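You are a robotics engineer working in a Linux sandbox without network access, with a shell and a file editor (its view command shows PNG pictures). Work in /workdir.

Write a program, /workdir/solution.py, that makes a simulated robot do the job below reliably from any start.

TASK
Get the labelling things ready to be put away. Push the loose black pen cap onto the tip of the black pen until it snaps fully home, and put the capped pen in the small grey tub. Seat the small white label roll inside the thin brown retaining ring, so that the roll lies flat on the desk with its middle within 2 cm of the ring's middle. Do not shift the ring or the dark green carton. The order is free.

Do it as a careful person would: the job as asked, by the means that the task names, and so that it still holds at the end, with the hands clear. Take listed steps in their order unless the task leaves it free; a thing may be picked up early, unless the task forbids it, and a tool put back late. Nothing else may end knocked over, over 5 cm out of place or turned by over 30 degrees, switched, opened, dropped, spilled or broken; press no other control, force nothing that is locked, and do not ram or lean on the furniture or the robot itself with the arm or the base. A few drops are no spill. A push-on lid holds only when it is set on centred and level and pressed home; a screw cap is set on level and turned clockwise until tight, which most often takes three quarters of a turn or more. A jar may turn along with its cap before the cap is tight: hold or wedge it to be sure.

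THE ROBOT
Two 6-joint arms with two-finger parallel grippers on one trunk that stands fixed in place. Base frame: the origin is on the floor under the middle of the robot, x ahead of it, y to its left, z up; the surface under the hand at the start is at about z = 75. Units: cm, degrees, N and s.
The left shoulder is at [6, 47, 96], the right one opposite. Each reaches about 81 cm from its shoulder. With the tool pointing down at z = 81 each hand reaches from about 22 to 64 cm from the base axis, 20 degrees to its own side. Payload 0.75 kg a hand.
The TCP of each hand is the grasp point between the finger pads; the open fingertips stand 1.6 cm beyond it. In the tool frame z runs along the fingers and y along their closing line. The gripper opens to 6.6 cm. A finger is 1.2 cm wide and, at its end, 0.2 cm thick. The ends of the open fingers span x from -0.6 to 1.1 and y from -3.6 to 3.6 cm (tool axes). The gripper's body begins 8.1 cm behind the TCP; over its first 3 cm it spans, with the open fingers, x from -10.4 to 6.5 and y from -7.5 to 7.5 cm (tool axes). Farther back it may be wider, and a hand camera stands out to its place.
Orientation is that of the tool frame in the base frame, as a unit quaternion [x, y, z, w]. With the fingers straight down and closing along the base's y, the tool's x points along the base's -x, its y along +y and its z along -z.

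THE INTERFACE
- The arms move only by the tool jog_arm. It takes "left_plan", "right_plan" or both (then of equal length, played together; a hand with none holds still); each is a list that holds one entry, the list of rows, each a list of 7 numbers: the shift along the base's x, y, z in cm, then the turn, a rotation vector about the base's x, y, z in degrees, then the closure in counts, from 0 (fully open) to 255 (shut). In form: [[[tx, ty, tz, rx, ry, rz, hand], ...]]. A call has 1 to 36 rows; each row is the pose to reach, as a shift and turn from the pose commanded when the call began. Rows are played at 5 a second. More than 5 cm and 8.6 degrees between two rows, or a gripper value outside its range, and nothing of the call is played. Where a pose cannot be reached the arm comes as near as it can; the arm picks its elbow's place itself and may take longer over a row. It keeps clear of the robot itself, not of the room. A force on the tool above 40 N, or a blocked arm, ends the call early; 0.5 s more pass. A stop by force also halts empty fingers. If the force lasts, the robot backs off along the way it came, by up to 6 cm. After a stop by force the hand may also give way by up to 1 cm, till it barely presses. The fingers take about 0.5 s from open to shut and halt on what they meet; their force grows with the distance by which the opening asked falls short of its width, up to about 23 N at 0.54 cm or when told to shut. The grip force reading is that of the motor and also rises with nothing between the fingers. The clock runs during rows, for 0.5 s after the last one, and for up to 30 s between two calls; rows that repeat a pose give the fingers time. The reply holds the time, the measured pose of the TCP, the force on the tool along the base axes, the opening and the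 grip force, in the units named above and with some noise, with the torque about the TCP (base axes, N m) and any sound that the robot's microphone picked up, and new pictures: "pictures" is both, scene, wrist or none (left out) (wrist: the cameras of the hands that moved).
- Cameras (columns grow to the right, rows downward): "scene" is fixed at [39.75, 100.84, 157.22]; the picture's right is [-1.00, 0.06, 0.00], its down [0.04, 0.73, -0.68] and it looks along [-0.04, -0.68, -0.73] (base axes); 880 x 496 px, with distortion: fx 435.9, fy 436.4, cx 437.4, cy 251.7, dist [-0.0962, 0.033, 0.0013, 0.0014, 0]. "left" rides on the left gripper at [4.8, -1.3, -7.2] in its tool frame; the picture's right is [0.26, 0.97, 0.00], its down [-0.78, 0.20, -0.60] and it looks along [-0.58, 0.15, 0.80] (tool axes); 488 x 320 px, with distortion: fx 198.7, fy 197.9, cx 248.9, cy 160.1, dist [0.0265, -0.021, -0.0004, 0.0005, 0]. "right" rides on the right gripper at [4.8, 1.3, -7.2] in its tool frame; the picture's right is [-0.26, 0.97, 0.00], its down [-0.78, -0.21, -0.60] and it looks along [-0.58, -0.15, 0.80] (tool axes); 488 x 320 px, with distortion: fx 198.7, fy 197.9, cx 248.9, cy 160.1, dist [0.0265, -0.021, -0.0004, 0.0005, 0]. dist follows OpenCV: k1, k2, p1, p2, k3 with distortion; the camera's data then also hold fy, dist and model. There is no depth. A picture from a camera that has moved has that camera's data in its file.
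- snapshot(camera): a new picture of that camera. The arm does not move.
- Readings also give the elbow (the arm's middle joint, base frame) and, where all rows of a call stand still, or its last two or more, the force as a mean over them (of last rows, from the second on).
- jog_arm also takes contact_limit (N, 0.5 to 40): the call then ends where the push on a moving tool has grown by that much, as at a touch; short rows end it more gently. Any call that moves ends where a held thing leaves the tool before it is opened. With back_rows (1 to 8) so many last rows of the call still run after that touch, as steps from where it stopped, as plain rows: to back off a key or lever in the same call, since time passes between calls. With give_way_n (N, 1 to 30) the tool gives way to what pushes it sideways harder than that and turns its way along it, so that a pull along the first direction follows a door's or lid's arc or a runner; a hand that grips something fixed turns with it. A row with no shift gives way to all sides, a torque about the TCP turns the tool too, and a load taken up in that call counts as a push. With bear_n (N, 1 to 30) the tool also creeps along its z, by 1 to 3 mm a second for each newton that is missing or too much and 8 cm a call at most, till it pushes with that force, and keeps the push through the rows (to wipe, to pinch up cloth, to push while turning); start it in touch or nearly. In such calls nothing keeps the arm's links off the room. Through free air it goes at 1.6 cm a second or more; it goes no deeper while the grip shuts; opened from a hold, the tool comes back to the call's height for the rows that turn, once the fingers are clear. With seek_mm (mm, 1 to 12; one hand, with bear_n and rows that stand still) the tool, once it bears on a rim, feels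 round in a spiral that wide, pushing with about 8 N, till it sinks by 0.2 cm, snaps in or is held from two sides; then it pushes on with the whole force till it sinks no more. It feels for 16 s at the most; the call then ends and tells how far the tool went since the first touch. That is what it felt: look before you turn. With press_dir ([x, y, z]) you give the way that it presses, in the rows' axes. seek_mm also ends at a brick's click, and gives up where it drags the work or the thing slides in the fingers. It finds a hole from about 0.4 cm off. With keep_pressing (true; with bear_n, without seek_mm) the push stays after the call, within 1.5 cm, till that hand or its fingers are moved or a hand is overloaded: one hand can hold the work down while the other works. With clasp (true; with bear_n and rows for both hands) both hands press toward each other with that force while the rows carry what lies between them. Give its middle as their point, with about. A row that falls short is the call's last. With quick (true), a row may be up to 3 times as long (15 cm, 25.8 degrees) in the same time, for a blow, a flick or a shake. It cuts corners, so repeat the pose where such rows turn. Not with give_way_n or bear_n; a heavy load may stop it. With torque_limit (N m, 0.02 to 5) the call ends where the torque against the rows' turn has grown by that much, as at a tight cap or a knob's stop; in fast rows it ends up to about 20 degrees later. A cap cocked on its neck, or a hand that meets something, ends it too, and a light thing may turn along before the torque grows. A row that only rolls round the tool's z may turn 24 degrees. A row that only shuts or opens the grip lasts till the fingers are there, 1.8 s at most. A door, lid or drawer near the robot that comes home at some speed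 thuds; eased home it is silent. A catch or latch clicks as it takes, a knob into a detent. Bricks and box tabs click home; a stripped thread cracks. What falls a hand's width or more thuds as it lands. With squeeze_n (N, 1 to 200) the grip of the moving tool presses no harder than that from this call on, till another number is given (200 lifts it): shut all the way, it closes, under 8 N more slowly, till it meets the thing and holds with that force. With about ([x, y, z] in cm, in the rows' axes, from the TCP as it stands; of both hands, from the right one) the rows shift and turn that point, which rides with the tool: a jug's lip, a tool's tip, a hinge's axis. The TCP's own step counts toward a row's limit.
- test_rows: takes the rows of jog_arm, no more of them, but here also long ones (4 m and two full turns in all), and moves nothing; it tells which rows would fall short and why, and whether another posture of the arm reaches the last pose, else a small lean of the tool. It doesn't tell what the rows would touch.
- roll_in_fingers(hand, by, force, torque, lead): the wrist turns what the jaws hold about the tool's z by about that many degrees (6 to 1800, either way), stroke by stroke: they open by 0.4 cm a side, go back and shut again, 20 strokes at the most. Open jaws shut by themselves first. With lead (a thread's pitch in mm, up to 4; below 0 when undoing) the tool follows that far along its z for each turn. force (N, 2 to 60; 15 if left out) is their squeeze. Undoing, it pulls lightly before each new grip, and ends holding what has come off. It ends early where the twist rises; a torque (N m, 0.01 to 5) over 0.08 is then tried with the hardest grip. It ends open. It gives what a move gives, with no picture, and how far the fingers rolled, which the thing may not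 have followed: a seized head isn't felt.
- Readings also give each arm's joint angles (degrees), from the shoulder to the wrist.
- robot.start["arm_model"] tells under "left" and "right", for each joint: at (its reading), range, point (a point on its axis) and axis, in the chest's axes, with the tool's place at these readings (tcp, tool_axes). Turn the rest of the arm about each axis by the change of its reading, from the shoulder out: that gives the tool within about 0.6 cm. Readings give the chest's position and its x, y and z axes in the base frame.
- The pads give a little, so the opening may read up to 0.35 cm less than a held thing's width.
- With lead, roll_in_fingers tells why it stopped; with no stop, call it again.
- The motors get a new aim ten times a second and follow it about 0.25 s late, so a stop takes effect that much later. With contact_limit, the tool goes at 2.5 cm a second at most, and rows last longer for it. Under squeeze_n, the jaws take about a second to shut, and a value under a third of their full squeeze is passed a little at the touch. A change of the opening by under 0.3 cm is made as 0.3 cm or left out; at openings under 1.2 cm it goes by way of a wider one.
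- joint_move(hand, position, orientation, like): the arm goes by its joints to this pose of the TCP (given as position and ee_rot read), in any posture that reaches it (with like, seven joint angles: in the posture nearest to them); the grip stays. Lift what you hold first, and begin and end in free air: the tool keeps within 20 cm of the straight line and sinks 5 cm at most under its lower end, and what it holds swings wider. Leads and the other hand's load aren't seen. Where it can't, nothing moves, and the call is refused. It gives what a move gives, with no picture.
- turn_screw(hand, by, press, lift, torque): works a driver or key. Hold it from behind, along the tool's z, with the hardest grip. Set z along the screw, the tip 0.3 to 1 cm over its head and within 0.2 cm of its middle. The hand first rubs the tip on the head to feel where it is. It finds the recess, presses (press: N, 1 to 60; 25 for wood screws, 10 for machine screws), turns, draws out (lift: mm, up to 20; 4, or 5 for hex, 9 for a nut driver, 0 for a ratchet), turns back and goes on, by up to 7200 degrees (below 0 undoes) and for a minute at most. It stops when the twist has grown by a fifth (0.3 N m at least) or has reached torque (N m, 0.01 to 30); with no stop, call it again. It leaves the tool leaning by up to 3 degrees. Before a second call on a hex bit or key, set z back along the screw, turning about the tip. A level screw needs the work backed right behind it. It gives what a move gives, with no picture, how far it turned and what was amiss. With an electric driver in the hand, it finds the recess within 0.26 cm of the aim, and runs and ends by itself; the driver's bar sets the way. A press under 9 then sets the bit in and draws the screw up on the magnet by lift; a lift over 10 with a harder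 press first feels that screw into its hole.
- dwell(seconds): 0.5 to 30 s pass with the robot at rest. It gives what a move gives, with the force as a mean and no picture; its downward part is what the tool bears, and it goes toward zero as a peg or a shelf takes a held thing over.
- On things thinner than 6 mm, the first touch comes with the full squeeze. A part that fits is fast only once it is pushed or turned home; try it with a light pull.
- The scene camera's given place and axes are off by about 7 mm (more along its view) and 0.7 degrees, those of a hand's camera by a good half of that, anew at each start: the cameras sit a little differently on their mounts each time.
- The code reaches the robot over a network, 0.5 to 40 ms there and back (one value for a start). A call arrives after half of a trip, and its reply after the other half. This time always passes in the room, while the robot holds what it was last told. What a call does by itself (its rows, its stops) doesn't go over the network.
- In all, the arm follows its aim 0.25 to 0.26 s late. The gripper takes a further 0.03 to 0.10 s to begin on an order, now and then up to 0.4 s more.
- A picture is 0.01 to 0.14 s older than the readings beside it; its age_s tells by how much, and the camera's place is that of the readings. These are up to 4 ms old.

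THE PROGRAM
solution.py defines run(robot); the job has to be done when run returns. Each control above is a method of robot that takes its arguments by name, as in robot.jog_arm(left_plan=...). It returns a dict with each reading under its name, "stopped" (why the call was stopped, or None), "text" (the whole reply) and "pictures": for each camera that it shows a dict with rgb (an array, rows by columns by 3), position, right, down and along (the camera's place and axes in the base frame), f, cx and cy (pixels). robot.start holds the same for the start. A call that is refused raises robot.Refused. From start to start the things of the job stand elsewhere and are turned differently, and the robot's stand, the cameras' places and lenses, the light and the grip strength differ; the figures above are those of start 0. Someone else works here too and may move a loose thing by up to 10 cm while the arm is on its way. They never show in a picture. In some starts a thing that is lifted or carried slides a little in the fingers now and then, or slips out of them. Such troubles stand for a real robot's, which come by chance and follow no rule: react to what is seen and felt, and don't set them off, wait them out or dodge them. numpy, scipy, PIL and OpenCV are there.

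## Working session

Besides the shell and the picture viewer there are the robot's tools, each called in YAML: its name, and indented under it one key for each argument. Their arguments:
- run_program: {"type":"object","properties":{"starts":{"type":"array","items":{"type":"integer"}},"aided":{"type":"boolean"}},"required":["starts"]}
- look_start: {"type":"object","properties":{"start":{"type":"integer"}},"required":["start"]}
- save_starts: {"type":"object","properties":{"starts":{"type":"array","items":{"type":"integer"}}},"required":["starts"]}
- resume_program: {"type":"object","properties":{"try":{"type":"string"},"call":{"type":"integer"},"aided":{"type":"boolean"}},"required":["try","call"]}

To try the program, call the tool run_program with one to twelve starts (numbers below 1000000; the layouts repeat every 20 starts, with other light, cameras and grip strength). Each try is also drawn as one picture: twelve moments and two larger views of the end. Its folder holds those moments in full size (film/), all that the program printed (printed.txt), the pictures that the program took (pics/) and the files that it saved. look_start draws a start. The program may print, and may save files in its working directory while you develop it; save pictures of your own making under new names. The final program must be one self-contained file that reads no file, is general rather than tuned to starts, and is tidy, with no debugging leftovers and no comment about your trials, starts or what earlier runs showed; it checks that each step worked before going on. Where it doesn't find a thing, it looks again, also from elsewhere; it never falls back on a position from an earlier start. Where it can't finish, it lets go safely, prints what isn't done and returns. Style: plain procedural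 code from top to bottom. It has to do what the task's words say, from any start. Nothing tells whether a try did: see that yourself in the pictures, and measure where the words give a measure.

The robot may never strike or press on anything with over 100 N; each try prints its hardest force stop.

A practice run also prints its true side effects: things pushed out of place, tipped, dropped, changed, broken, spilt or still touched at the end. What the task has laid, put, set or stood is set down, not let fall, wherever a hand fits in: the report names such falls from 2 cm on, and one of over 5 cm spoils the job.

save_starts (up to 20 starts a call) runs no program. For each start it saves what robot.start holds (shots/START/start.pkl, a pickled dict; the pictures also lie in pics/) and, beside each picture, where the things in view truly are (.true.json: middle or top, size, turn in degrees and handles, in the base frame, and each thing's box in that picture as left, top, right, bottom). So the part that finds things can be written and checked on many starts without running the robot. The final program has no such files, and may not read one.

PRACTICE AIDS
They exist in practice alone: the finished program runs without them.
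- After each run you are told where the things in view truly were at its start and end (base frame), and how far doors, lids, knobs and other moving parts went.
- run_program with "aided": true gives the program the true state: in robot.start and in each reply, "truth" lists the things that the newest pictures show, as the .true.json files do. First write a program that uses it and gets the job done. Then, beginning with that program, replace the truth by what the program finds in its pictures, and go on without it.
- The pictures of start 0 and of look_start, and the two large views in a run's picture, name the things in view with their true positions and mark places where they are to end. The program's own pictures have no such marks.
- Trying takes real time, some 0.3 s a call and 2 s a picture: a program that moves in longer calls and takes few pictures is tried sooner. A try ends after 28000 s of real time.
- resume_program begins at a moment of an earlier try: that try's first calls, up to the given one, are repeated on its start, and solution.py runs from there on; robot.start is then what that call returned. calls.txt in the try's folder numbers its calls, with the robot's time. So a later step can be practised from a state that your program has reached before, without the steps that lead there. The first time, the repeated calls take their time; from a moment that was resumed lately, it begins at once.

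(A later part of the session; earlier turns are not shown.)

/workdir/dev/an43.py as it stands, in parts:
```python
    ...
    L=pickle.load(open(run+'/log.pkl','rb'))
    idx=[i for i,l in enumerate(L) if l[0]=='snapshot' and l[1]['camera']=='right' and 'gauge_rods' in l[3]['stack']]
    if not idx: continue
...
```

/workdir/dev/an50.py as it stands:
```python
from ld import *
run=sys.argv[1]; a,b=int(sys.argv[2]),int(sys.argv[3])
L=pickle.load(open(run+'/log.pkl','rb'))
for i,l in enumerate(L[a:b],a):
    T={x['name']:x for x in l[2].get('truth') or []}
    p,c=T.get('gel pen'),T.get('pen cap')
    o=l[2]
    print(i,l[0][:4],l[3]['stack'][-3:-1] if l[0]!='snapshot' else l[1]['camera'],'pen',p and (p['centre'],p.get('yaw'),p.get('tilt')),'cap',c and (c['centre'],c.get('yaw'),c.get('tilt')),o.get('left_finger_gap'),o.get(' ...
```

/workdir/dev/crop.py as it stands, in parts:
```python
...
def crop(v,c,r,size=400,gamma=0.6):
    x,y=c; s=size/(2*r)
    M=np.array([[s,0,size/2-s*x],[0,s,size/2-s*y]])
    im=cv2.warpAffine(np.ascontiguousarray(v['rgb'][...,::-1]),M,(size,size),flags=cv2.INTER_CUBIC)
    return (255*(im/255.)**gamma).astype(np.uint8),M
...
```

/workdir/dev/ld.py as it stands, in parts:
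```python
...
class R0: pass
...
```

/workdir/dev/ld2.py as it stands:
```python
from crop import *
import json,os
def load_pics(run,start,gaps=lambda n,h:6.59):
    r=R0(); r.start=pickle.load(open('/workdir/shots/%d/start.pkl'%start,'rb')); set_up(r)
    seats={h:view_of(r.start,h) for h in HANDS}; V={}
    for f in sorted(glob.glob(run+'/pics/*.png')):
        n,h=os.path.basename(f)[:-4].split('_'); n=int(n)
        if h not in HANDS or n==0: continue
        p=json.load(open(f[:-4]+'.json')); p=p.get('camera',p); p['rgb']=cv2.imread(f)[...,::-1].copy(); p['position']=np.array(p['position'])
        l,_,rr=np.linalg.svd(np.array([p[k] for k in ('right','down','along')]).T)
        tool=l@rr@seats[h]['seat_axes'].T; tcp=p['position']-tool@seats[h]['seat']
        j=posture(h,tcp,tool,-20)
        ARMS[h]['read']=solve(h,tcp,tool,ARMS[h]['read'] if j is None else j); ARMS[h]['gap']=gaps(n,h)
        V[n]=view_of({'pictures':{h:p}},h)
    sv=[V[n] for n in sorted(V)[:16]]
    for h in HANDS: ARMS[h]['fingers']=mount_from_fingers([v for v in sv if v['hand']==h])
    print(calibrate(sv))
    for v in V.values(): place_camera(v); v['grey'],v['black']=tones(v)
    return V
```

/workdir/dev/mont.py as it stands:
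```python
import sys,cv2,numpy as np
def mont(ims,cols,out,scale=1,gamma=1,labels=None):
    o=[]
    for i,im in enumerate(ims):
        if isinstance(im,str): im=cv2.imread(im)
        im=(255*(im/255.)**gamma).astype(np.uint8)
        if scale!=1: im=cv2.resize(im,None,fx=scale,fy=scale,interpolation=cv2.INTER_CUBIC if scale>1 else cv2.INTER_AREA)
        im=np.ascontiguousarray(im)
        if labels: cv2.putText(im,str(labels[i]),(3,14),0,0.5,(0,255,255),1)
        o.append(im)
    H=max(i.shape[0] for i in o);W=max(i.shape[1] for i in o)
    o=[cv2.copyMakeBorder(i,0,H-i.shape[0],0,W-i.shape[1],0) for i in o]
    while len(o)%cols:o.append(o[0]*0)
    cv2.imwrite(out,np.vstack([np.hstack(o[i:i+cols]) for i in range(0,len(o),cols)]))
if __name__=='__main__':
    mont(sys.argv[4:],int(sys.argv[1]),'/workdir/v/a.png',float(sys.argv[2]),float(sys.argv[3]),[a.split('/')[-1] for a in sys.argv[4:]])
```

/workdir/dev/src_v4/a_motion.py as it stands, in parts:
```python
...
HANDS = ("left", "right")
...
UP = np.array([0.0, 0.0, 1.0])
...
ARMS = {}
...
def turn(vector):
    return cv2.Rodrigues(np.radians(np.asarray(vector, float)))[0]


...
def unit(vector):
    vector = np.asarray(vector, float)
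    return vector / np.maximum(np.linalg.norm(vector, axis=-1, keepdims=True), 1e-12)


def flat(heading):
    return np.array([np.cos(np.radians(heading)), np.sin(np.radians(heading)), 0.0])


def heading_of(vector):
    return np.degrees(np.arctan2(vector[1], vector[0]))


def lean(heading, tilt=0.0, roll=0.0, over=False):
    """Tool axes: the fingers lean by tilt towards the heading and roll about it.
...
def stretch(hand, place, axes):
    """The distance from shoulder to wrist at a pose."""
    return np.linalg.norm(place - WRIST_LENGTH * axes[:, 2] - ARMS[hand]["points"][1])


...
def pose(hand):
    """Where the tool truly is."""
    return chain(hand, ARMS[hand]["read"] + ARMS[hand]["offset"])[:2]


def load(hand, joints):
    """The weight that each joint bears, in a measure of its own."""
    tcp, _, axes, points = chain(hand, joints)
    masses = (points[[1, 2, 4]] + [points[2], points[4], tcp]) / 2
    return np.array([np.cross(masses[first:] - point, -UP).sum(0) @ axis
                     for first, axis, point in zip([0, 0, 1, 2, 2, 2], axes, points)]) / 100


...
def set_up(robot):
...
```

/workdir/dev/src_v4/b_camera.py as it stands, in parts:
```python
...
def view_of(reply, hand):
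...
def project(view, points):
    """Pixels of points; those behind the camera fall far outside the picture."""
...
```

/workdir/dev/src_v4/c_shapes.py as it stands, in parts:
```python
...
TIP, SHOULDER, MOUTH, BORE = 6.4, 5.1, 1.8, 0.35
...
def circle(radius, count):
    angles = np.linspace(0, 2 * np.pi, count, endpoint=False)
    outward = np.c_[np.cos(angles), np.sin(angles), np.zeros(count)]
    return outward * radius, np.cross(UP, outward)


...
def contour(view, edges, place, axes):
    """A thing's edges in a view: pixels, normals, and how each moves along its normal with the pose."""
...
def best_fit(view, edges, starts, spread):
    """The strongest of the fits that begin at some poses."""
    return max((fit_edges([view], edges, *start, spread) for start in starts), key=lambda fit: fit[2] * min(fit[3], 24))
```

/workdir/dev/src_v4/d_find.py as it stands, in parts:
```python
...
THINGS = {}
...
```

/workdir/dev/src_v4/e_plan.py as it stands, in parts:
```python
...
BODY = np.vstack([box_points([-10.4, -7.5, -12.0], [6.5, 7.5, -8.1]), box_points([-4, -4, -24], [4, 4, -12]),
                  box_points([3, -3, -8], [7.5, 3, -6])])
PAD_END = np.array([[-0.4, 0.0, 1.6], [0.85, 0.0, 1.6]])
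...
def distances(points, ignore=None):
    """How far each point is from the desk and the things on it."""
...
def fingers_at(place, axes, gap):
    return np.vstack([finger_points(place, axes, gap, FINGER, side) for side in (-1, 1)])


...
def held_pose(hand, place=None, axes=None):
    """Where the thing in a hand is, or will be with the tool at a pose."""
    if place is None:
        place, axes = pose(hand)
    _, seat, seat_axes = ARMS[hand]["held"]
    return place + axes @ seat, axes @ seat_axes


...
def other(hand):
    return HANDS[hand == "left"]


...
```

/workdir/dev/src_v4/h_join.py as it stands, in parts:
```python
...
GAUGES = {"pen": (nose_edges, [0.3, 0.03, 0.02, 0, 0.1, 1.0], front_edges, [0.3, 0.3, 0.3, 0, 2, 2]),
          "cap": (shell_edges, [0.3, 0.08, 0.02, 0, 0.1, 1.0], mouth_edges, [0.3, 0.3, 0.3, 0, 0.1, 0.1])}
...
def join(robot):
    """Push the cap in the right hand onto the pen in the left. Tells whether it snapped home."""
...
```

```bash
cd /workdir/dev; python3 - <<'E'
from ld import *
for run in ('028_start50','028_start52'):
    L=pickle.load(open('/workdir/runs/'+run+'/log.pkl','rb')); r=R0(); r.start=L[0][2]; set_up(r)
    a,t=L[35][3]['state']; ARMS.update(a); THINGS.update(t)
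    place,axes=THINGS['pen']; heading=heading_of(axes[:,0]); print(run,place,THINGS['carton'][0])
    for tilt in (45,50,55):
      for roll in (0,-5,-10,-15,-20):
        out=[]
        for at in (0.7,0,-0.7,-1.4):
            tool=lean(heading,tilt,roll,True); up=turn(flat(heading)*roll)@UP; end=PAD_END@tool.T
            level=place+at*flat(heading)-end[(end@up).argmin()]
            stroke=np.vstack([fingers_at(level,tool,g) for g in np.linspace(1,2.2,5)])
            out.append('%5.1f body %4.1f fing %5.2f'%(stretch('left',level-0.3*up,tool),distances(level+BODY@tool.T,'pen').min(),distances(stroke,'pen').min()))
        print(tilt,roll,' | '.join(out))
E
```

```text
028_start50 [58.03 -0.56 85.51] [54.07 -4.8  85.08]
45 0  61.0 body  1.0 fing  0.41 |  60.6 body  1.3 fing  0.41 |  60.1 body  1.9 fing  0.41 |  59.7 body  2.3 fing  0.41
45 -5  59.9 body  1.0 fing  0.34 |  59.5 body  1.3 fing  0.34 |  59.1 body  1.9 fing  0.34 |  58.7 body  2.3 fing  0.34
45 -10  58.9 body  0.9 fing  0.27 |  58.5 body  1.3 fing  0.27 |  58.0 body  1.8 fing  0.27 |  57.6 body  2.2 fing  0.27
45 -15  57.9 body  0.9 fing  0.20 |  57.4 body  1.2 fing  0.20 |  57.0 body  1.8 fing  0.21 |  56.6 body  2.2 fing  0.21
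45 -20  56.9 body  0.8 fing  0.13 |  56.4 body  1.2 fing  0.13 |  56.0 body  1.7 fing  0.13 |  55.5 body  2.1 fing  0.13
50 0  60.1 body  0.2 fing  0.41 |  59.7 body  0.7 fing  0.41 |  59.3 body  1.1 fing  0.41 |  58.9 body  1.7 fing  0.41
50 -5  59.1 body  0.2 fing  0.34 |  58.7 body  0.7 fing  0.34 |  58.3 body  1.1 fing  0.34 |  57.9 body  1.7 fing  0.34
50 -10  58.2 body  0.2 fing  0.27 |  57.8 body  0.6 fing  0.27 |  57.3 body  1.1 fing  0.27 |  56.9 body  1.7 fing  0.27
50 -15  57.3 body  0.2 fing  0.20 |  56.8 body  0.6 fing  0.20 |  56.4 body  1.0 fing  0.21 |  56.0 body  1.6 fing  0.21
50 -20  56.3 body  0.2 fing  0.13 |  55.9 body  0.5 fing  0.13 |  55.5 body  1.0 fing  0.13 |  55.0 body  1.6 fing  0.13
55 0  59.3 body -0.3 fing  0.41 |  58.9 body  0.1 fing  0.41 |  58.5 body  0.6 fing  0.41 |  58.1 body  1.1 fing  0.41
55 -5  58.5 body -0.3 fing  0.34 |  58.1 body  0.1 fing  0.34 |  57.6 body  0.6 fing  0.34 |  57.2 body  1.0 fing  0.34
55 -10  57.6 body -0.3 fing  0.27 |  57.2 body  0.1 fing  0.27 |  56.8 body  0.5 fing  0.27 |  56.4 body  1.0 fing  0.27
55 -15  56.8 body -0.4 fing  0.20 |  56.3 body  0.1 fing  0.20 |  55.9 body  0.5 fing  0.21 |  55.5 body  1.0 fing  0.21
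55 -20  55.9 body -0.5 fing  0.13 |  55.5 body  0.1 fing  0.13 |  55.1 body  0.4 fing  0.13 |  54.7 body  1.0 fing  0.13
028_start52 [57.02 -0.69 85.69] [53.03 -4.88 85.25]
45 0  60.4 body  1.0 fing  0.40 |  60.0 body  1.4 fing  0.41 |  59.5 body  1.9 fing  0.41 |  59.1 body  2.4 fing  0.42
45 -5  59.3 body  1.0 fing  0.33 |  58.9 body  1.4 fing  0.34 |  58.5 body  1.9 fing  0.34 |  58.0 body  2.4 fing  0.35
45 -10  58.3 body  1.0 fing  0.26 |  57.9 body  1.3 fing  0.27 |  57.4 body  1.9 fing  0.27 |  57.0 body  2.3 fing  0.28
45 -15  57.3 body  0.9 fing  0.19 |  56.8 body  1.3 fing  0.19 |  56.4 body  1.8 fing  0.20 |  55.9 body  2.3 fing  0.20
45 -20  56.3 body  0.9 fing  0.11 |  55.8 body  1.2 fing  0.12 |  55.4 body  1.8 fing  0.12 |  54.9 body  1.9 fing  0.13
50 0  59.5 body  0.2 fing  0.40 |  59.1 body  0.8 fing  0.41 |  58.7 body  1.2 fing  0.41 |  58.3 body  1.8 fing  0.42
50 -5  58.5 body  0.2 fing  0.33 |  58.1 body  0.8 fing  0.34 |  57.7 body  1.2 fing  0.34 |  57.3 body  1.7 fing  0.35
50 -10  57.6 body  0.2 fing  0.26 |  57.1 body  0.7 fing  0.27 |  56.7 body  1.1 fing  0.27 |  56.3 body  1.7 fing  0.28
50 -15  56.6 body  0.2 fing  0.19 |  56.2 body  0.7 fing  0.19 |  55.8 body  1.1 fing  0.20 |  55.3 body  1.3 fing  0.20
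50 -20  55.7 body  0.2 fing  0.11 |  55.3 body  0.6 fing  0.12 |  54.8 body  0.7 fing  0.12 |  54.4 body  0.8 fing  0.13
55 0  58.7 body -0.3 fing  0.40 |  58.3 body  0.1 fing  0.41 |  57.9 body  0.7 fing  0.41 |  57.5 body  1.1 fing  0.42
55 -5  57.9 body -0.3 fing  0.33 |  57.4 body  0.1 fing  0.34 |  57.0 body  0.6 fing  0.34 |  56.6 body  1.1 fing  0.35
55 -10  57.0 body -0.3 fing  0.26 |  56.6 body  0.1 fing  0.27 |  56.2 body  0.6 fing  0.27 |  55.7 body  0.8 fing  0.28
55 -15  56.1 body -0.4 fing  0.19 |  55.7 body  0.2 fing  0.19 |  55.3 body  0.2 fing  0.20 |  54.9 body  0.3 fing  0.20
55 -20  55.3 body -0.4 fing  0.11 |  54.9 body -0.1 fing  0.12 |  54.5 body  0.2 fing  0.12 |  54.0 body  0.5 fing  0.13
```

```bash
cd /workdir/dev; cat an43.py; cat > an53.py <<'E'
from ld import *
import os,copy
note=lambda *a:0
for run in sorted(glob.glob('/workdir/runs/02[3-8]_*')):
    if not os.path.exists(run+'/log.pkl'): continue
    L=pickle.load(open(run+'/log.pkl','rb')); r=R0(); r.start=L[0][2]; set_up(r)
    out=[]
    for i,l in enumerate(L):
        if l[0]=='snapshot' and l[3]['stack'][-3:-1]==['line_up','gauge_rods'] or (l[0]=='snapshot' and 'line_up' in l[3]['stack']):
            if l[1]['camera']!='right' or len(out)>7: continue
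            a,t=copy.deepcopy(l[3]['state']); ARMS.update(a)
            views={'left':view_of(L[i-1][2],'left'),'right':view_of(l[2],'right')}
            T={x['name']:x for x in l[2].get('truth') or []}; p,c=T.get('gel pen'),T.get('pen cap')
            if not(p and c): continue
            true=np.linalg.norm(np.subtract(p['centre'],c['centre']))-1.5
            ends={}
            for hand in HANDS:
                name, (place, axes) = ARMS[hand]["held"][0], held_pose(hand)
                own_edges, own_spread, edges, spread = GAUGES[name]
                (tcp, tool), (_, seat, seat_axes) = pose(hand), ARMS[hand]["taken"]
                across = unit(np.cross(axes[:, 0], place - views[other(hand)]["eye"]))
                slid = [(tcp + tool @ (seat + seat_axes[:, 0] * x), tool @ seat_axes) for x in (0, -0.8, 0.8)]
                shifted = [(place + axes[:, 0] * x + across * y, axes) for x in (0, -0.8, 0.8) for y in (0, -0.5, 0.5, -1, 1)]
                fits = {hand: best_fit(views[hand], own_edges, slid, own_spread), other(hand): best_fit(views[other(hand)], edges, shifted, spread)}
                end = SHOULDER if name == "pen" else MOUTH
                sights = {by: fit[0] + end * fit[1][:, 0] - views[by]["eye"] for by, fit in fits.items()}
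                normals = {by: unit(np.cross(sights[by], fit[1][:, 0])) for by, fit in fits.items()}
                for by in HANDS:
                    o=other(by); reach=(views[o]['eye']-views[by]['eye'])@normals[o]/(sights[by]@normals[o])
                    ends[hand,by]=views[by]['eye']+reach*sights[by]
            ax=held_pose('left')[1][:,0]
            out.append('%5.2f %5.2f'%tuple((ends['right',by]-ends['left',by])@ax+SHOULDER-true for by in HANDS))
    print(os.path.basename(run),' | '.join(out),flush=True)
E
time python3 an53.py
```

```text
from ld2 import *
import time
for run in sorted(glob.glob('../runs/018*')+glob.glob('../runs/021*')):
    if not os.path.exists(run+'/log.pkl') or os.path.getsize(run+'/log.pkl')>3e8: continue
    L=pickle.load(open(run+'/log.pkl','rb'))
    idx=[i for i,l in enumerate(L) if l[0]=='snapshot' and l[1]['camera']=='right' and 'gauge_rods' in l[3]['stack']]
    if not idx: continue
    ARMS.update(L[idx[0]][3]['state'][0]); held={h:ARMS[h]['held'] for h in HANDS}; taken=dict(held); print(run)
    for k,i in enumerate(idx[:3]):
        ARMS.update(L[i][3]['state'][0])
        for h in HANDS: ARMS[h]['held']=held[h]; ARMS[h]['taken']=taken[h]
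        views={L[j][1]['camera']:view_of(L[j][2],L[j][1]['camera']) for j in (i-1,i)}
        gauge(views,'left')
        if k: gauge(views,'right')
        held={h:ARMS[h]['held'] for h in HANDS}
    j=[i for i,l in enumerate(L) if 'heard: snap' in l[2].get('text','')]
    if j:
        ARMS.update(L[j[0]][3]['state'][0]); take_readings(L[j[0]][2]); old=misfit()
        for h in HANDS: ARMS[h]['held']=held[h]
        note('at snap',*misfit(),'old',*old)
023_start10 -0.30 -0.03 | -0.09 -0.05
023_start11 -0.03  0.01 | -0.02  0.01
023_start13 -0.03 -0.06 | -0.15 -0.20
023_start15  0.00 -0.01 | -0.04 -0.05
023_start16 
023_start9 -0.01 -0.05 |  0.06  0.06
024_start16 -0.15  0.00 | -0.20 -0.04
024_start17 -0.01  0.00 | -0.15 -0.07
024_start19  0.01  0.06 |  0.02  0.02
024_start6 -0.34 -0.10 | -0.07 -0.04
025_start1 -0.01  0.09 | -0.34  0.09
025_start2 -1.12 -0.11 | -0.11 -0.16 | -0.04 -0.15
025_start3 -0.33  0.02 | -0.31  0.01
025_start4 -0.13 -0.09 | -0.28 -0.15
025_start5 -0.34 -0.08 | -0.12  0.00
025_start8 -0.27 -0.01 | -0.34  0.05
026_start25 -0.05 -0.10 | -0.03 -0.10
026_start27 
026_start32 -0.08  0.00 | -0.32 -0.01
026_start34 -0.40  0.03 | -0.05 -0.01
026_start35 -0.34  0.06 | -0.20 -0.04
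026_start39 -0.37 -0.02 | -0.23 -0.03
028_start41 -0.29 -0.08 | -0.22 -0.06
028_start43 -0.26 -0.07 | -0.15 -0.02
028_start44 -0.01  0.01 | -0.10 -0.03
028_start46 -0.07 -0.09 | -0.00 -0.03
028_start47  0.03 -0.07 |  0.02 -0.05
028_start49 -0.04 -0.11 | -0.05 -0.07
028_start50 -0.27  0.21 | -0.23 -0.11 | -0.28  0.34 | -0.41  0.28 | -0.27 -0.03 | -0.21  0.32 | -0.09  0.01 | -0.13  0.64
028_start52 -0.05  0.04 | -0.02  0.04
real	0m21.174s
user	0m37.001s
sys	0m0.328s
```

```bash
cd /workdir/dev; cat > an54.py <<'E'
from crop import *
import copy
run=sys.argv[1]
L=pickle.load(open(run+'/log.pkl','rb')); r=R0(); r.start=L[0][2]; set_up(r)
ims=[];lab=[]
for i in map(int,sys.argv[2:]):
    a,t=copy.deepcopy(L[i+1][3]['state']); ARMS.update(copy.deepcopy(L[i][3]['state'][0]))
    for h in HANDS: ARMS[h]['held']=a[h]['held']
    for j in (i-1,i):
        v=view_of(L[j][2],L[j][1]['camera']); p,ax=held_pose('right')
        im,M=crop(v,project(v,p+1.2*ax[:,0]),50,400,0.5)
        px=contour(v,shell_edges if v['hand']=='right' else mouth_edges,p,ax)[0]
        for q in px@M[:,:2].T+M[:,2]: cv2.circle(im,tuple(np.round(q*16).astype(int)),14,(0,0,255),-1,16,4)
        ims.append(im); lab.append('%d %s'%(j,v['hand']))
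mont(ims,4,'/workdir/v/a.png',labels=lab)
E
python3 an54.py ../runs/028_start50 83 86 112 115
```

```text
(no output)
```

View /workdir/v/a.png

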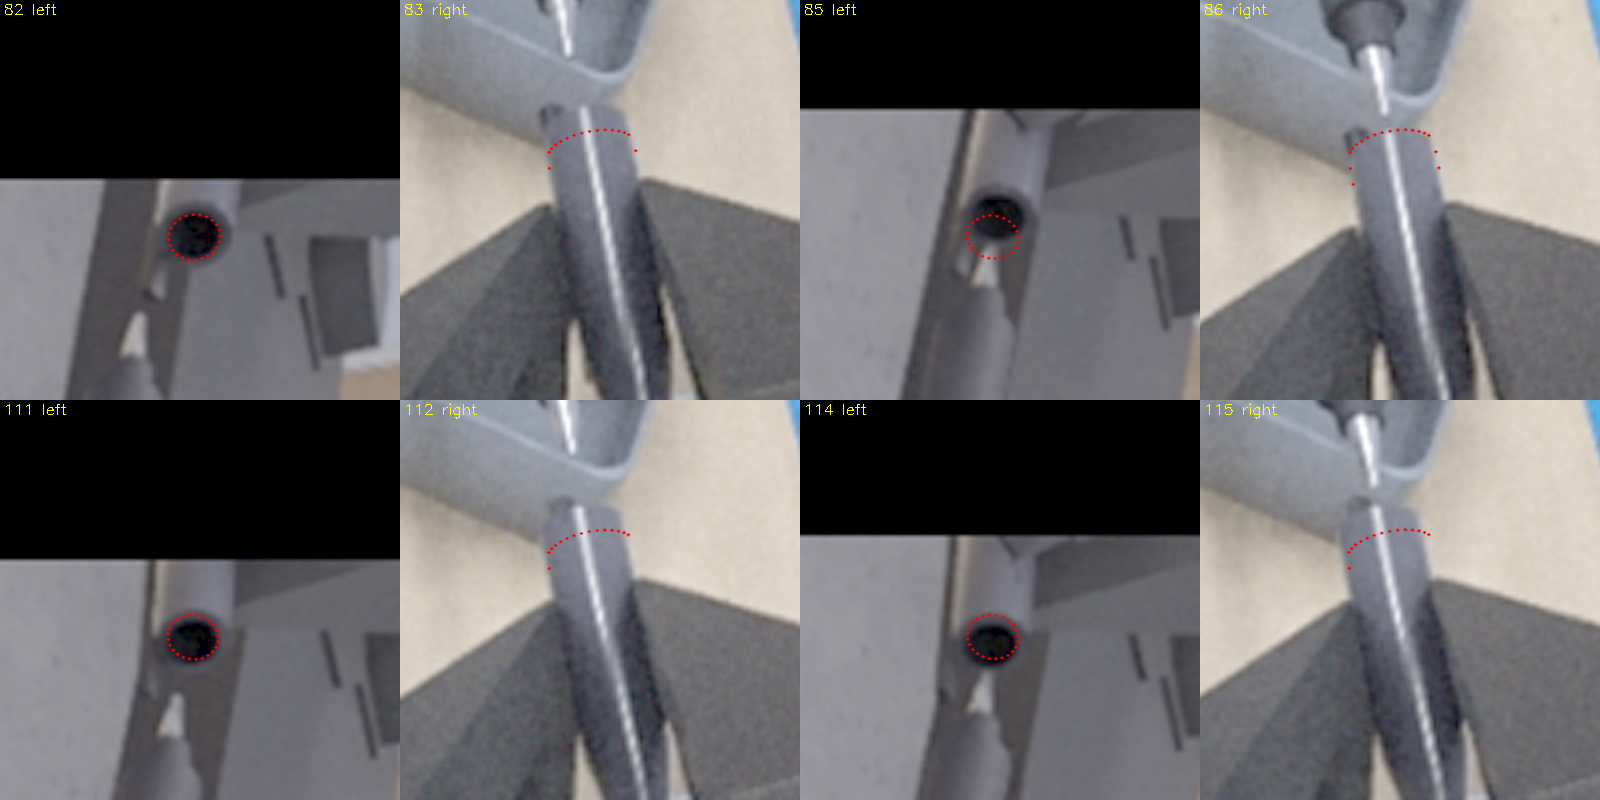

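```bash
cd /workdir/dev; cat > an55.py <<'E'
from ld import *
import os,copy
for run in sorted(glob.glob('/workdir/runs/02[3-8]_*')):
    if not os.path.exists(run+'/log.pkl'): continue
    L=pickle.load(open(run+'/log.pkl','rb')); r=R0(); r.start=L[0][2]; set_up(r)
    out=[]; last=None
    for i,l in enumerate(L):
        if l[0]=='snapshot' and 'line_up' in l[3]['stack'] and l[1]['camera']=='right' and len(out)<2:
            ARMS.update(copy.deepcopy(l[3]['state'][0]))
            for h in HANDS: ARMS[h]['held']=L[i+1][3]['state'][0][h]['held']
            v=view_of(L[i-1][2],'left'); w=view_of(l[2],'right'); p,ax=held_pose('right'); q,qx=held_pose('left')
            out.append('L mouth %3d tip %3d R nose %s'%(project(v,p+MOUTH*ax[:,0])[1],project(v,q+TIP*qx[:,0])[1],project(w,q+np.outer([6.4,5.1],qx[:,0]))[:,1].round()))
            last=[(ARMS[h]['held'][1]-ARMS[h]['taken'][1])@ARMS[h]['taken'][2] for h in HANDS]
    print(os.path.basename(run),' | '.join(out),*(last or []),flush=True)
E
python3 an55.py
```

```text
023_start10 L mouth  37 tip  47 R nose [88. 66.] | L mouth  36 tip  47 R nose [87. 65.] [-0.31  0.03  0.26] [-0.08 -0.03  0.25]
023_start11 L mouth  22 tip  37 R nose [89. 65.] | L mouth  26 tip  38 R nose [89. 65.] [-0.23  0.04  0.32] [-0.09 -0.05  0.2 ]
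023_start13 L mouth  29 tip  43 R nose [90. 70.] | L mouth  31 tip  42 R nose [93. 70.] [ 0.38 -0.03 -0.2 ] [-0.23  0.05  0.6 ]
023_start15 L mouth  19 tip  37 R nose [86. 63.] | L mouth  24 tip  36 R nose [89. 66.] [-0.12  0.02  0.16] [-0.19 -0.04  0.56]
023_start16 
023_start9 L mouth  12 tip  34 R nose [88. 66.] | L mouth  22 tip  36 R nose [90. 67.] [ 0.   -0.03 -0.35] [-0.22 -0.09  0.3 ]
024_start16 L mouth  15 tip  35 R nose [96. 74.] | L mouth  22 tip  35 R nose [99. 76.] [ 0.48 -0.07 -0.5 ] [-0.23 -0.02  0.31]
024_start17 L mouth  18 tip  39 R nose [96. 74.] | L mouth  27 tip  38 R nose [97. 74.] [-0.18  0.02  0.17] [-0.03 -0.17  0.1 ]
024_start19 L mouth   0 tip  22 R nose [82. 60.] | L mouth  12 tip  21 R nose [91. 68.] [ 0.28 -0.    0.04] [-0.12 -0.05  0.29]
024_start6 L mouth   4 tip  22 R nose [99. 77.] | L mouth   8 tip  21 R nose [100.  77.] [-0.03  0.02  0.24] [-0.17 -0.03  0.5 ]
025_start1 L mouth  13 tip  25 R nose [92. 70.] | L mouth  13 tip  26 R nose [94. 72.] [ 0.09 -0.02 -0.16] [ 0.11 -0.    0.31]
025_start2 L mouth   7 tip  27 R nose [85. 62.] | L mouth   5 tip  27 R nose [84. 61.] [-0.04 -0.    0.01] [-0.2  -0.01  0.33]
025_start3 L mouth  22 tip  39 R nose [94. 72.] | L mouth  27 tip  39 R nose [100.  77.] [ 0.13  0.   -0.02] [-0.25 -0.19  0.41]
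025_start4 L mouth  10 tip  28 R nose [92. 70.] | L mouth  16 tip  26 R nose [99. 76.] [0.4  0.04 0.32] [-0.11  0.01  0.16]
025_start5 L mouth  27 tip  45 R nose [95. 72.] | L mouth  38 tip  46 R nose [106.  83.] [0.08 0.02 0.13] [-0.07 -0.1   0.21]
025_start8 L mouth  27 tip  48 R nose [78. 55.] | L mouth  38 tip  50 R nose [82. 57.] [ 0.11 -0.   -0.05] [-0.29 -0.05  0.81]
026_start25 L mouth  20 tip  37 R nose [84. 61.] | L mouth  24 tip  36 R nose [89. 64.] [-0.11 -0.02 -0.12] [-0.22 -0.03  0.26]
026_start27 
026_start32 L mouth   9 tip  29 R nose [98. 76.] | L mouth  15 tip  28 R nose [98. 76.] [0.36 0.04 0.32] [-0.15 -0.05  0.53]
026_start34 L mouth  21 tip  38 R nose [83. 60.] | L mouth  25 tip  37 R nose [85. 61.] [-0.22  0.03  0.26] [-0.19 -0.13  0.39]
026_start35 L mouth  13 tip  32 R nose [81. 59.] | L mouth  22 tip  32 R nose [88. 64.] [-0.08  0.02  0.18] [-0.16 -0.06  0.16]
026_start39 L mouth   6 tip  27 R nose [85. 63.] | L mouth  16 tip  27 R nose [90. 67.] [0.19 0.03 0.21] [-0.21 -0.07  0.38]
028_start41 L mouth  15 tip  37 R nose [88. 65.] | L mouth  27 tip  37 R nose [95. 70.] [ 0.11 -0.01 -0.05] [-0.19 -0.09  0.46]
028_start43 L mouth  14 tip  33 R nose [95. 74.] | L mouth  25 tip  33 R nose [99. 77.] [0.18 0.02 0.16] [-0.31 -0.11  0.53]
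028_start44 L mouth  20 tip  37 R nose [98. 76.] | L mouth  25 tip  38 R nose [102.  78.] [0.37 0.01 0.16] [-0.1  -0.04  0.22]
028_start46 L mouth  14 tip  33 R nose [89. 66.] | L mouth  21 tip  34 R nose [93. 70.] [-0.15  0.01  0.21] [-0.19 -0.02  0.28]
028_start47 L mouth  26 tip  43 R nose [94. 72.] | L mouth  33 tip  43 R nose [97. 74.] [ 0.44 -0.    0.02] [-0.23 -0.07  0.4 ]
028_start49 L mouth  32 tip  48 R nose [89. 67.] | L mouth  36 tip  48 R nose [88. 64.] [-0.02 -0.    0.01] [-0.11 -0.03  0.47]
028_start50 L mouth  14 tip  38 R nose [86. 63.] | L mouth  31 tip  37 R nose [96. 71.] [-0.09  0.01  0.08] [-0.18 -0.02  0.62]
028_start52 L mouth  28 tip  41 R nose [100.  78.] | L mouth  29 tip  41 R nose [103.  80.] [-0.18  0.01  0.11] [0.03 0.02 0.15]
```

```bash
cd /workdir/dev; python3 an54.py ../runs/028_start50 304 308 428 657; cat ../runs/02[2-8]_*/notes.txt | grep "gauge cap" | awk '{print $6}' | sort -n | tr '\n' ' '; echo;  cat ../runs/02[2-8]_*/notes.txt | grep "gauge pen" | awk '{print $6}' | sort -n | tr '\n' ' ' | cut -c1-300; echo; cat ../runs/02[2-8]_*/notes.txt | grep "gauge cap" | awk '{print $4}' | sort -n | tr '\n' ' ' | cut -c1-300;echo; cat ../runs/02[2-8]_*/notes.txt | grep "gauge pen" | awk '{print $4}' | sort -n | tr '\n' ' ' | cut -c1-300
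```

```text
0.13 0.2 0.24 0.32 0.33 0.36 0.37 0.37 0.38 0.39 0.41 0.44 0.45 0.46 0.47 0.47 0.47 0.48 0.48 0.49 0.51 0.51 0.52 0.59 0.62 0.72 0.75 0.76 0.78 0.78 0.78 0.79 0.81 0.81 0.82 0.83 0.84 0.84 0.84 0.84 0.85 0.85 0.85 0.85 0.85 0.85 0.86 0.86 0.86 0.87 0.87 0.87 0.87 0.87 0.87 0.88 0.88 0.88 0.88 0.88 0.88 0.88 0.88 0.88 0.88 0.89 0.89 0.89 0.89 0.89 0.9 0.9 0.9 0.9 0.9 0.9 0.9 0.91 0.91 0.91 0.91 0.91 0.92 0.92 0.92 0.92 0.92 0.92 0.93 0.93 0.93 0.93 0.93 0.94 0.94 0.94 0.94 0.94 0.94 
0.21 0.25 0.27 0.57 0.6 0.6 0.62 0.64 0.65 0.65 0.65 0.65 0.65 0.66 0.66 0.67 0.67 0.68 0.68 0.68 0.68 0.69 0.69 0.69 0.69 0.69 0.69 0.7 0.7 0.7 0.7 0.7 0.7 0.7 0.7 0.7 0.7 0.7 0.7 0.71 0.71 0.71 0.71 0.72 0.72 0.72 0.72 0.72 0.72 0.72 0.72 0.72 0.72 0.73 0.73 0.73 0.73 0.74 0.74 0.74 0.74 0.74 0.74

0.38 0.42 0.43 0.45 0.46 0.47 0.47 0.47 0.48 0.48 0.48 0.48 0.48 0.49 0.49 0.49 0.5 0.5 0.51 0.51 0.51 0.52 0.52 0.52 0.53 0.53 0.53 0.54 0.54 0.55 0.55 0.56 0.56 0.56 0.56 0.57 0.57 0.58 0.58 0.59 0.59 0.59 0.59 0.59 0.6 0.6 0.6 0.61 0.61 0.61 0.61 0.61 0.62 0.62 0.62 0.63 0.63 0.63 0.63 0.64 0.64 

0.2 0.21 0.39 0.48 0.51 0.51 0.52 0.52 0.52 0.52 0.53 0.53 0.53 0.53 0.54 0.54 0.54 0.54 0.54 0.55 0.55 0.55 0.55 0.55 0.56 0.56 0.56 0.56 0.56 0.56 0.57 0.57 0.57 0.57 0.57 0.58 0.58 0.58 0.58 0.58 0.58 0.59 0.59 0.59 0.59 0.59 0.59 0.59 0.59 0.59 0.59 0.59 0.59 0.6 0.6 0.6 0.6 0.6 0.6 0.6 0.6 0.6 
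```

View /workdir/v/a.png

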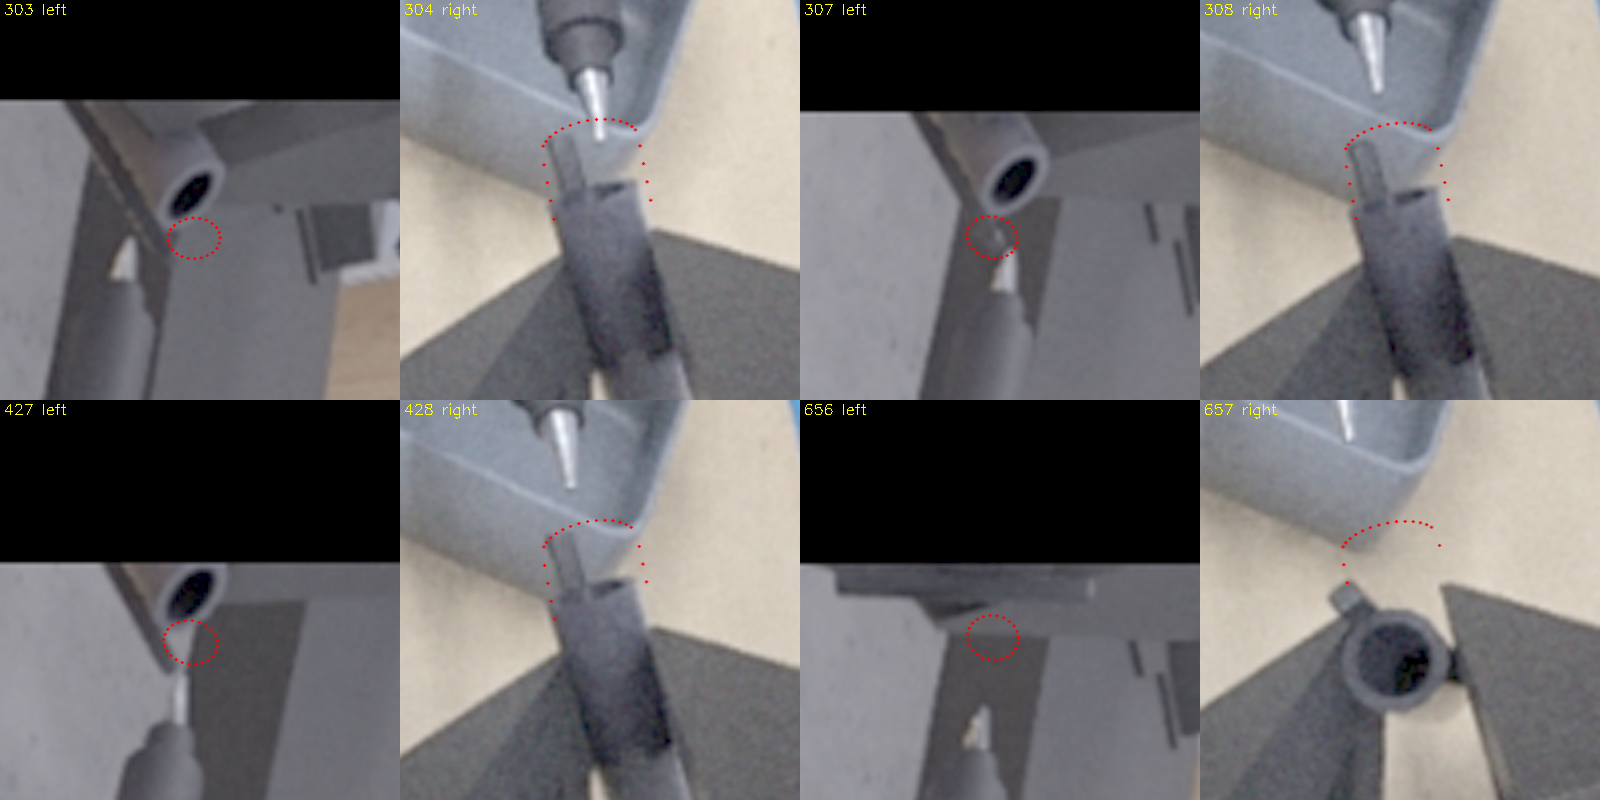

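```bash
cd /workdir/runs; for d in 01[89]_* 02*_*; do [ -f $d/notes.txt ] || continue; awk -v d=$d '/ thread /{n=$NF; if(n>0 && !st){st=1; first=$3}; last=$3; mx=n} / press /{p=$3" "$4} /heard: snap/{sn=1} /failed round|heard: snap/{ if(st||!sn) print d,"first stall at",first,"last",last,"stalls",mx,"press",p,(sn?"SNAP":"fail"); st=0; first="-"; p="-"; mx=0; last="-"}' $d/notes.txt | head -9; done; grep -A30 "^86 gauge cap" 028_start50/notes.txt | grep thread | cut -c1-80;  grep -A34 "^115 gauge cap" 028_start50/notes.txt | grep thread | cut -c1-80; cd ../dev; python3 an50.py ../runs/028_start50 116 165 | cut -c1-120 | awk 'NR%3==0'
```

```text
018_start0 first stall at 6.81 last 5.23 stalls 5.16 press 4.5 5.16 SNAP
018_start10 first stall at 6.77 last 5.14 stalls 5.12 press 4.5 5.13 SNAP
018_start11 first stall at 6.77 last 5.27 stalls 4.07 press  SNAP
018_start14 first stall at 6.8 last 5.26 stalls 5.0 press 4.5 5.16 SNAP
018_start18 first stall at 6.73 last 5.05 stalls 4.93 press 3.0 5.05 SNAP
018_start8 first stall at 6.79 last 5.28 stalls 3.69 press 12.0 5.25 SNAP
018_start8 first stall at 6.84 last 5.18 stalls 5.19 press 6.0 5.01 SNAP
021_start1 first stall at 5.7 last 5.55 stalls 4 press 7.5 5.1 SNAP
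021_start11 first stall at 5.69 last 5.63 stalls 7 press 4.5 5.28 SNAP
022_start11 first stall at 5.49 last 5.49 stalls 1 press 3.0 5.2 SNAP
022_start7 first stall at 5.57 last 5.52 stalls 7 press 4.5 5.17 SNAP
023_start9 first stall at 5.67 last 5.51 stalls 10 press 3.0 5.22 SNAP
025_start8 first stall at 5.61 last 5.61 stalls 4 press 3.0 5.32 SNAP
026_start35 first stall at 5.69 last 5.48 stalls 5 press 4.5 5.2 SNAP
028_start50 first stall at  last 5.53 stalls 0 press 12.0 5.08 fail
028_start50 first stall at 5.6 last 5.61 stalls 13 press 12.0 5.47 fail
028_start50 first stall at 5.61 last 5.61 stalls 13 press 12.0 5.5 fail
028_start50 first stall at 5.9 last 5.92 stalls 13 press - fail
028_start50 first stall at - last 5.58 stalls 0 press 12.0 5.14 fail
028_start50 first stall at 6.1 last 5.57 stalls 13 press 12.0 5.21 fail
028_start50 first stall at 6.08 last 6.06 stalls 13 press - fail
028_start50 first stall at - last - stalls 0 press - fail
028_start50 first stall at 5.91 last 5.95 stalls 13 press - fail
87 thread 6.84 [0.01, -0.0, 0.07] 6.84 0
88 thread 6.68 [-0.03, 0.0, -0.07] 6.69 0
89 thread 6.54 [0.06, 0.0, 0.0] 6.54 0
90 thread 6.38 [0.02, 0.0, -0.05] 6.39 0
91 thread 6.23 [-0.05, 0.0, -0.03] 6.24 0
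92 thread 6.03 [0.03, -0.0, 0.05] 6.09 0
93 thread 5.96 [0.11, -0.0, 0.05] 5.94 0
94 thread 5.77 [0.16, -0.0, 0.01] 5.79 0
95 thread 5.53 [-0.01, -0.0, -0.11] 5.64 0
122 thread 6.76 [-0.1, -0.0, 0.02] 6.76 0
123 thread 6.74 [-0.09, -0.0, -0.03] 6.61 0
124 thread 6.5 [0.04, -0.0, -0.17] 6.46 0
125 thread 6.4 [0.05, -0.0, -0.01] 6.31 0
126 thread 6.27 [-0.0, -0.0, -0.02] 6.16 0
127 thread 6.19 [0.11, -0.0, -0.02] 6.01 0
128 thread 5.96 [0.08, -0.0, -0.08] 5.86 0
122 thread 6.76 [-0.1, -0.0, 0.02] 6.76 0
123 thread 6.74 [-0.09, -0.0, -0.03] 6.61 0
124 thread 6.5 [0.04, -0.0, -0.17] 6.46 0
125 thread 6.4 [0.05, -0.0, -0.01] 6.31 0
126 thread 6.27 [-0.0, -0.0, -0.02] 6.16 0
127 thread 6.19 [0.11, -0.0, -0.02] 6.01 0
128 thread 5.96 [0.08, -0.0, -0.08] 5.86 0
129 thread 5.82 [-0.03, 0.0, 0.01] 5.71 0
130 thread 5.79 [-0.02, 0.0, 0.09] 5.56 0
131 thread 5.66 [-0.0, 0.0, 0.09] 5.41 0
132 thread 5.58 [-0.01, 0.0, 0.09] 5.26 0
133 thread 5.59 [0.0, 0.0, 0.09] 5.11 0
134 thread 5.6 [0.01, 0.0, 0.11] 5.11 1
135 thread 5.6 [0.02, 0.0, 0.09] 5.11 2
136 thread 5.63 [0.07, -0.0, 0.09] 5.11 3
137 thread 5.57 [0.03, -0.0, 0.05] 5.11 4
138 thread 5.63 [0.01, 0.0, 0.09] 5.11 5
139 thread 5.61 [0.0, 0.0, 0.07] 5.11 6
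140 thread 5.62 [-0.0, 0.0, 0.06] 5.11 7
141 thread 5.59 [0.04, -0.0, 0.07] 5.11 8
142 thread 5.63 [0.05, -0.0, 0.03] 5.11 9
143 thread 5.61 [0.02, -0.0, 0.01] 5.11 10
144 thread 5.6 [-0.02, 0.0, 0.05] 5.11 11
145 thread 5.6 [-0.03, 0.0, 0.1] 5.11 12
146 thread 5.61 [0.02, 0.0, 0.06] 5.11 13
118 jog_ ['settle', 'nudge'] pen ([43.1, 8.7, 94.5], -179.0, 90) cap ([43.0, 0.7, 94.3], 2.0, 95) 0.84 0.88 [21.0, -10.4
121 jog_ ['settle', 'nudge'] pen ([42.8, 8.7, 94.2], -178.0, 91) cap ([43.0, 0.7, 94.3], 2.0, 95) 0.84 0.88 [4.9, -2.8, 
124 jog_ ['thread', 'nudge'] pen ([43.0, 8.4, 94.8], 180.0, 90) cap ([43.0, 0.7, 94.3], 2.0, 95) 0.84 0.88 [-17.6, 10.2,
127 jog_ ['thread', 'nudge'] pen ([43.0, 8.0, 94.7], 179.0, 90) cap ([43.0, 0.7, 94.3], 2.0, 95) 0.84 0.88 [-15.6, 9.2, 
130 jog_ ['thread', 'nudge'] pen ([43.1, 7.6, 94.6], 178.0, 90) cap ([43.1, 0.6, 94.4], 2.0, 95) 0.84 0.88 [-6.1, 4.4, 1
133 jog_ ['thread', 'nudge'] pen ([43.3, 7.3, 94.6], 177.0, 89) cap ([43.2, 0.5, 94.4], 2.0, 95) 0.84 0.88 [-20.2, 13.4,
136 jog_ ['thread', 'nudge'] pen ([43.1, 7.4, 94.6], 179.0, 90) cap ([43.1, 0.6, 94.4], 2.0, 95) 0.84 0.88 [28.2, -10.9,
139 jog_ ['thread', 'nudge'] pen ([43.4, 7.3, 94.6], 177.0, 90) cap ([43.3, 0.5, 94.4], 2.0, 95) 0.84 0.88 [-20.2, 12.3,
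142 jog_ ['thread', 'nudge'] pen ([43.2, 7.4, 94.7], 179.0, 90) cap ([43.1, 0.6, 94.5], 2.0, 95) 0.84 0.88 [27.8, -10.5,
145 jog_ ['thread', 'nudge'] pen ([43.5, 7.2, 94.7], 177.0, 89) cap ([43.3, 0.4, 94.5], 2.0, 95) 0.84 0.88 [-6.0, 4.8, 0
148 jog_ ['press', 'nudge'] pen ([43.3, 7.3, 94.8], 179.0, 90) cap ([43.2, 0.6, 94.6], 2.0, 95) 0.84 0.88 [-13.5, 12.2, 
151 jog_ ['press', 'nudge'] pen ([43.3, 7.3, 94.9], 179.0, 90) cap ([43.3, 0.7, 94.6], 2.0, 96) 0.84 0.88 [4.7, 9.3, 1.4
154 jog_ ['press', 'nudge'] pen ([43.4, 7.2, 94.8], 180.0, 90) cap ([43.3, 0.6, 94.5], 2.0, 95) 0.84 0.88 [-19.4, 26.6, 
157 snap right pen ([43.3, 7.3, 94.8], 180.0, 90) cap ([43.3, 0.7, 94.4], 2.0, 96) None None None None
160 jog_ ['glide', 'follow'] pen ([43.3, 9.2, 94.5], -178.0, 91) cap ([43.2, 0.8, 94.4], 2.0, 96) 0.84 0.88 [23.6, -10.2
163 snap right pen ([43.2, 9.2, 94.5], -178.0, 91) cap ([43.2, 0.8, 94.4], 2.0, 96) None None None None
```

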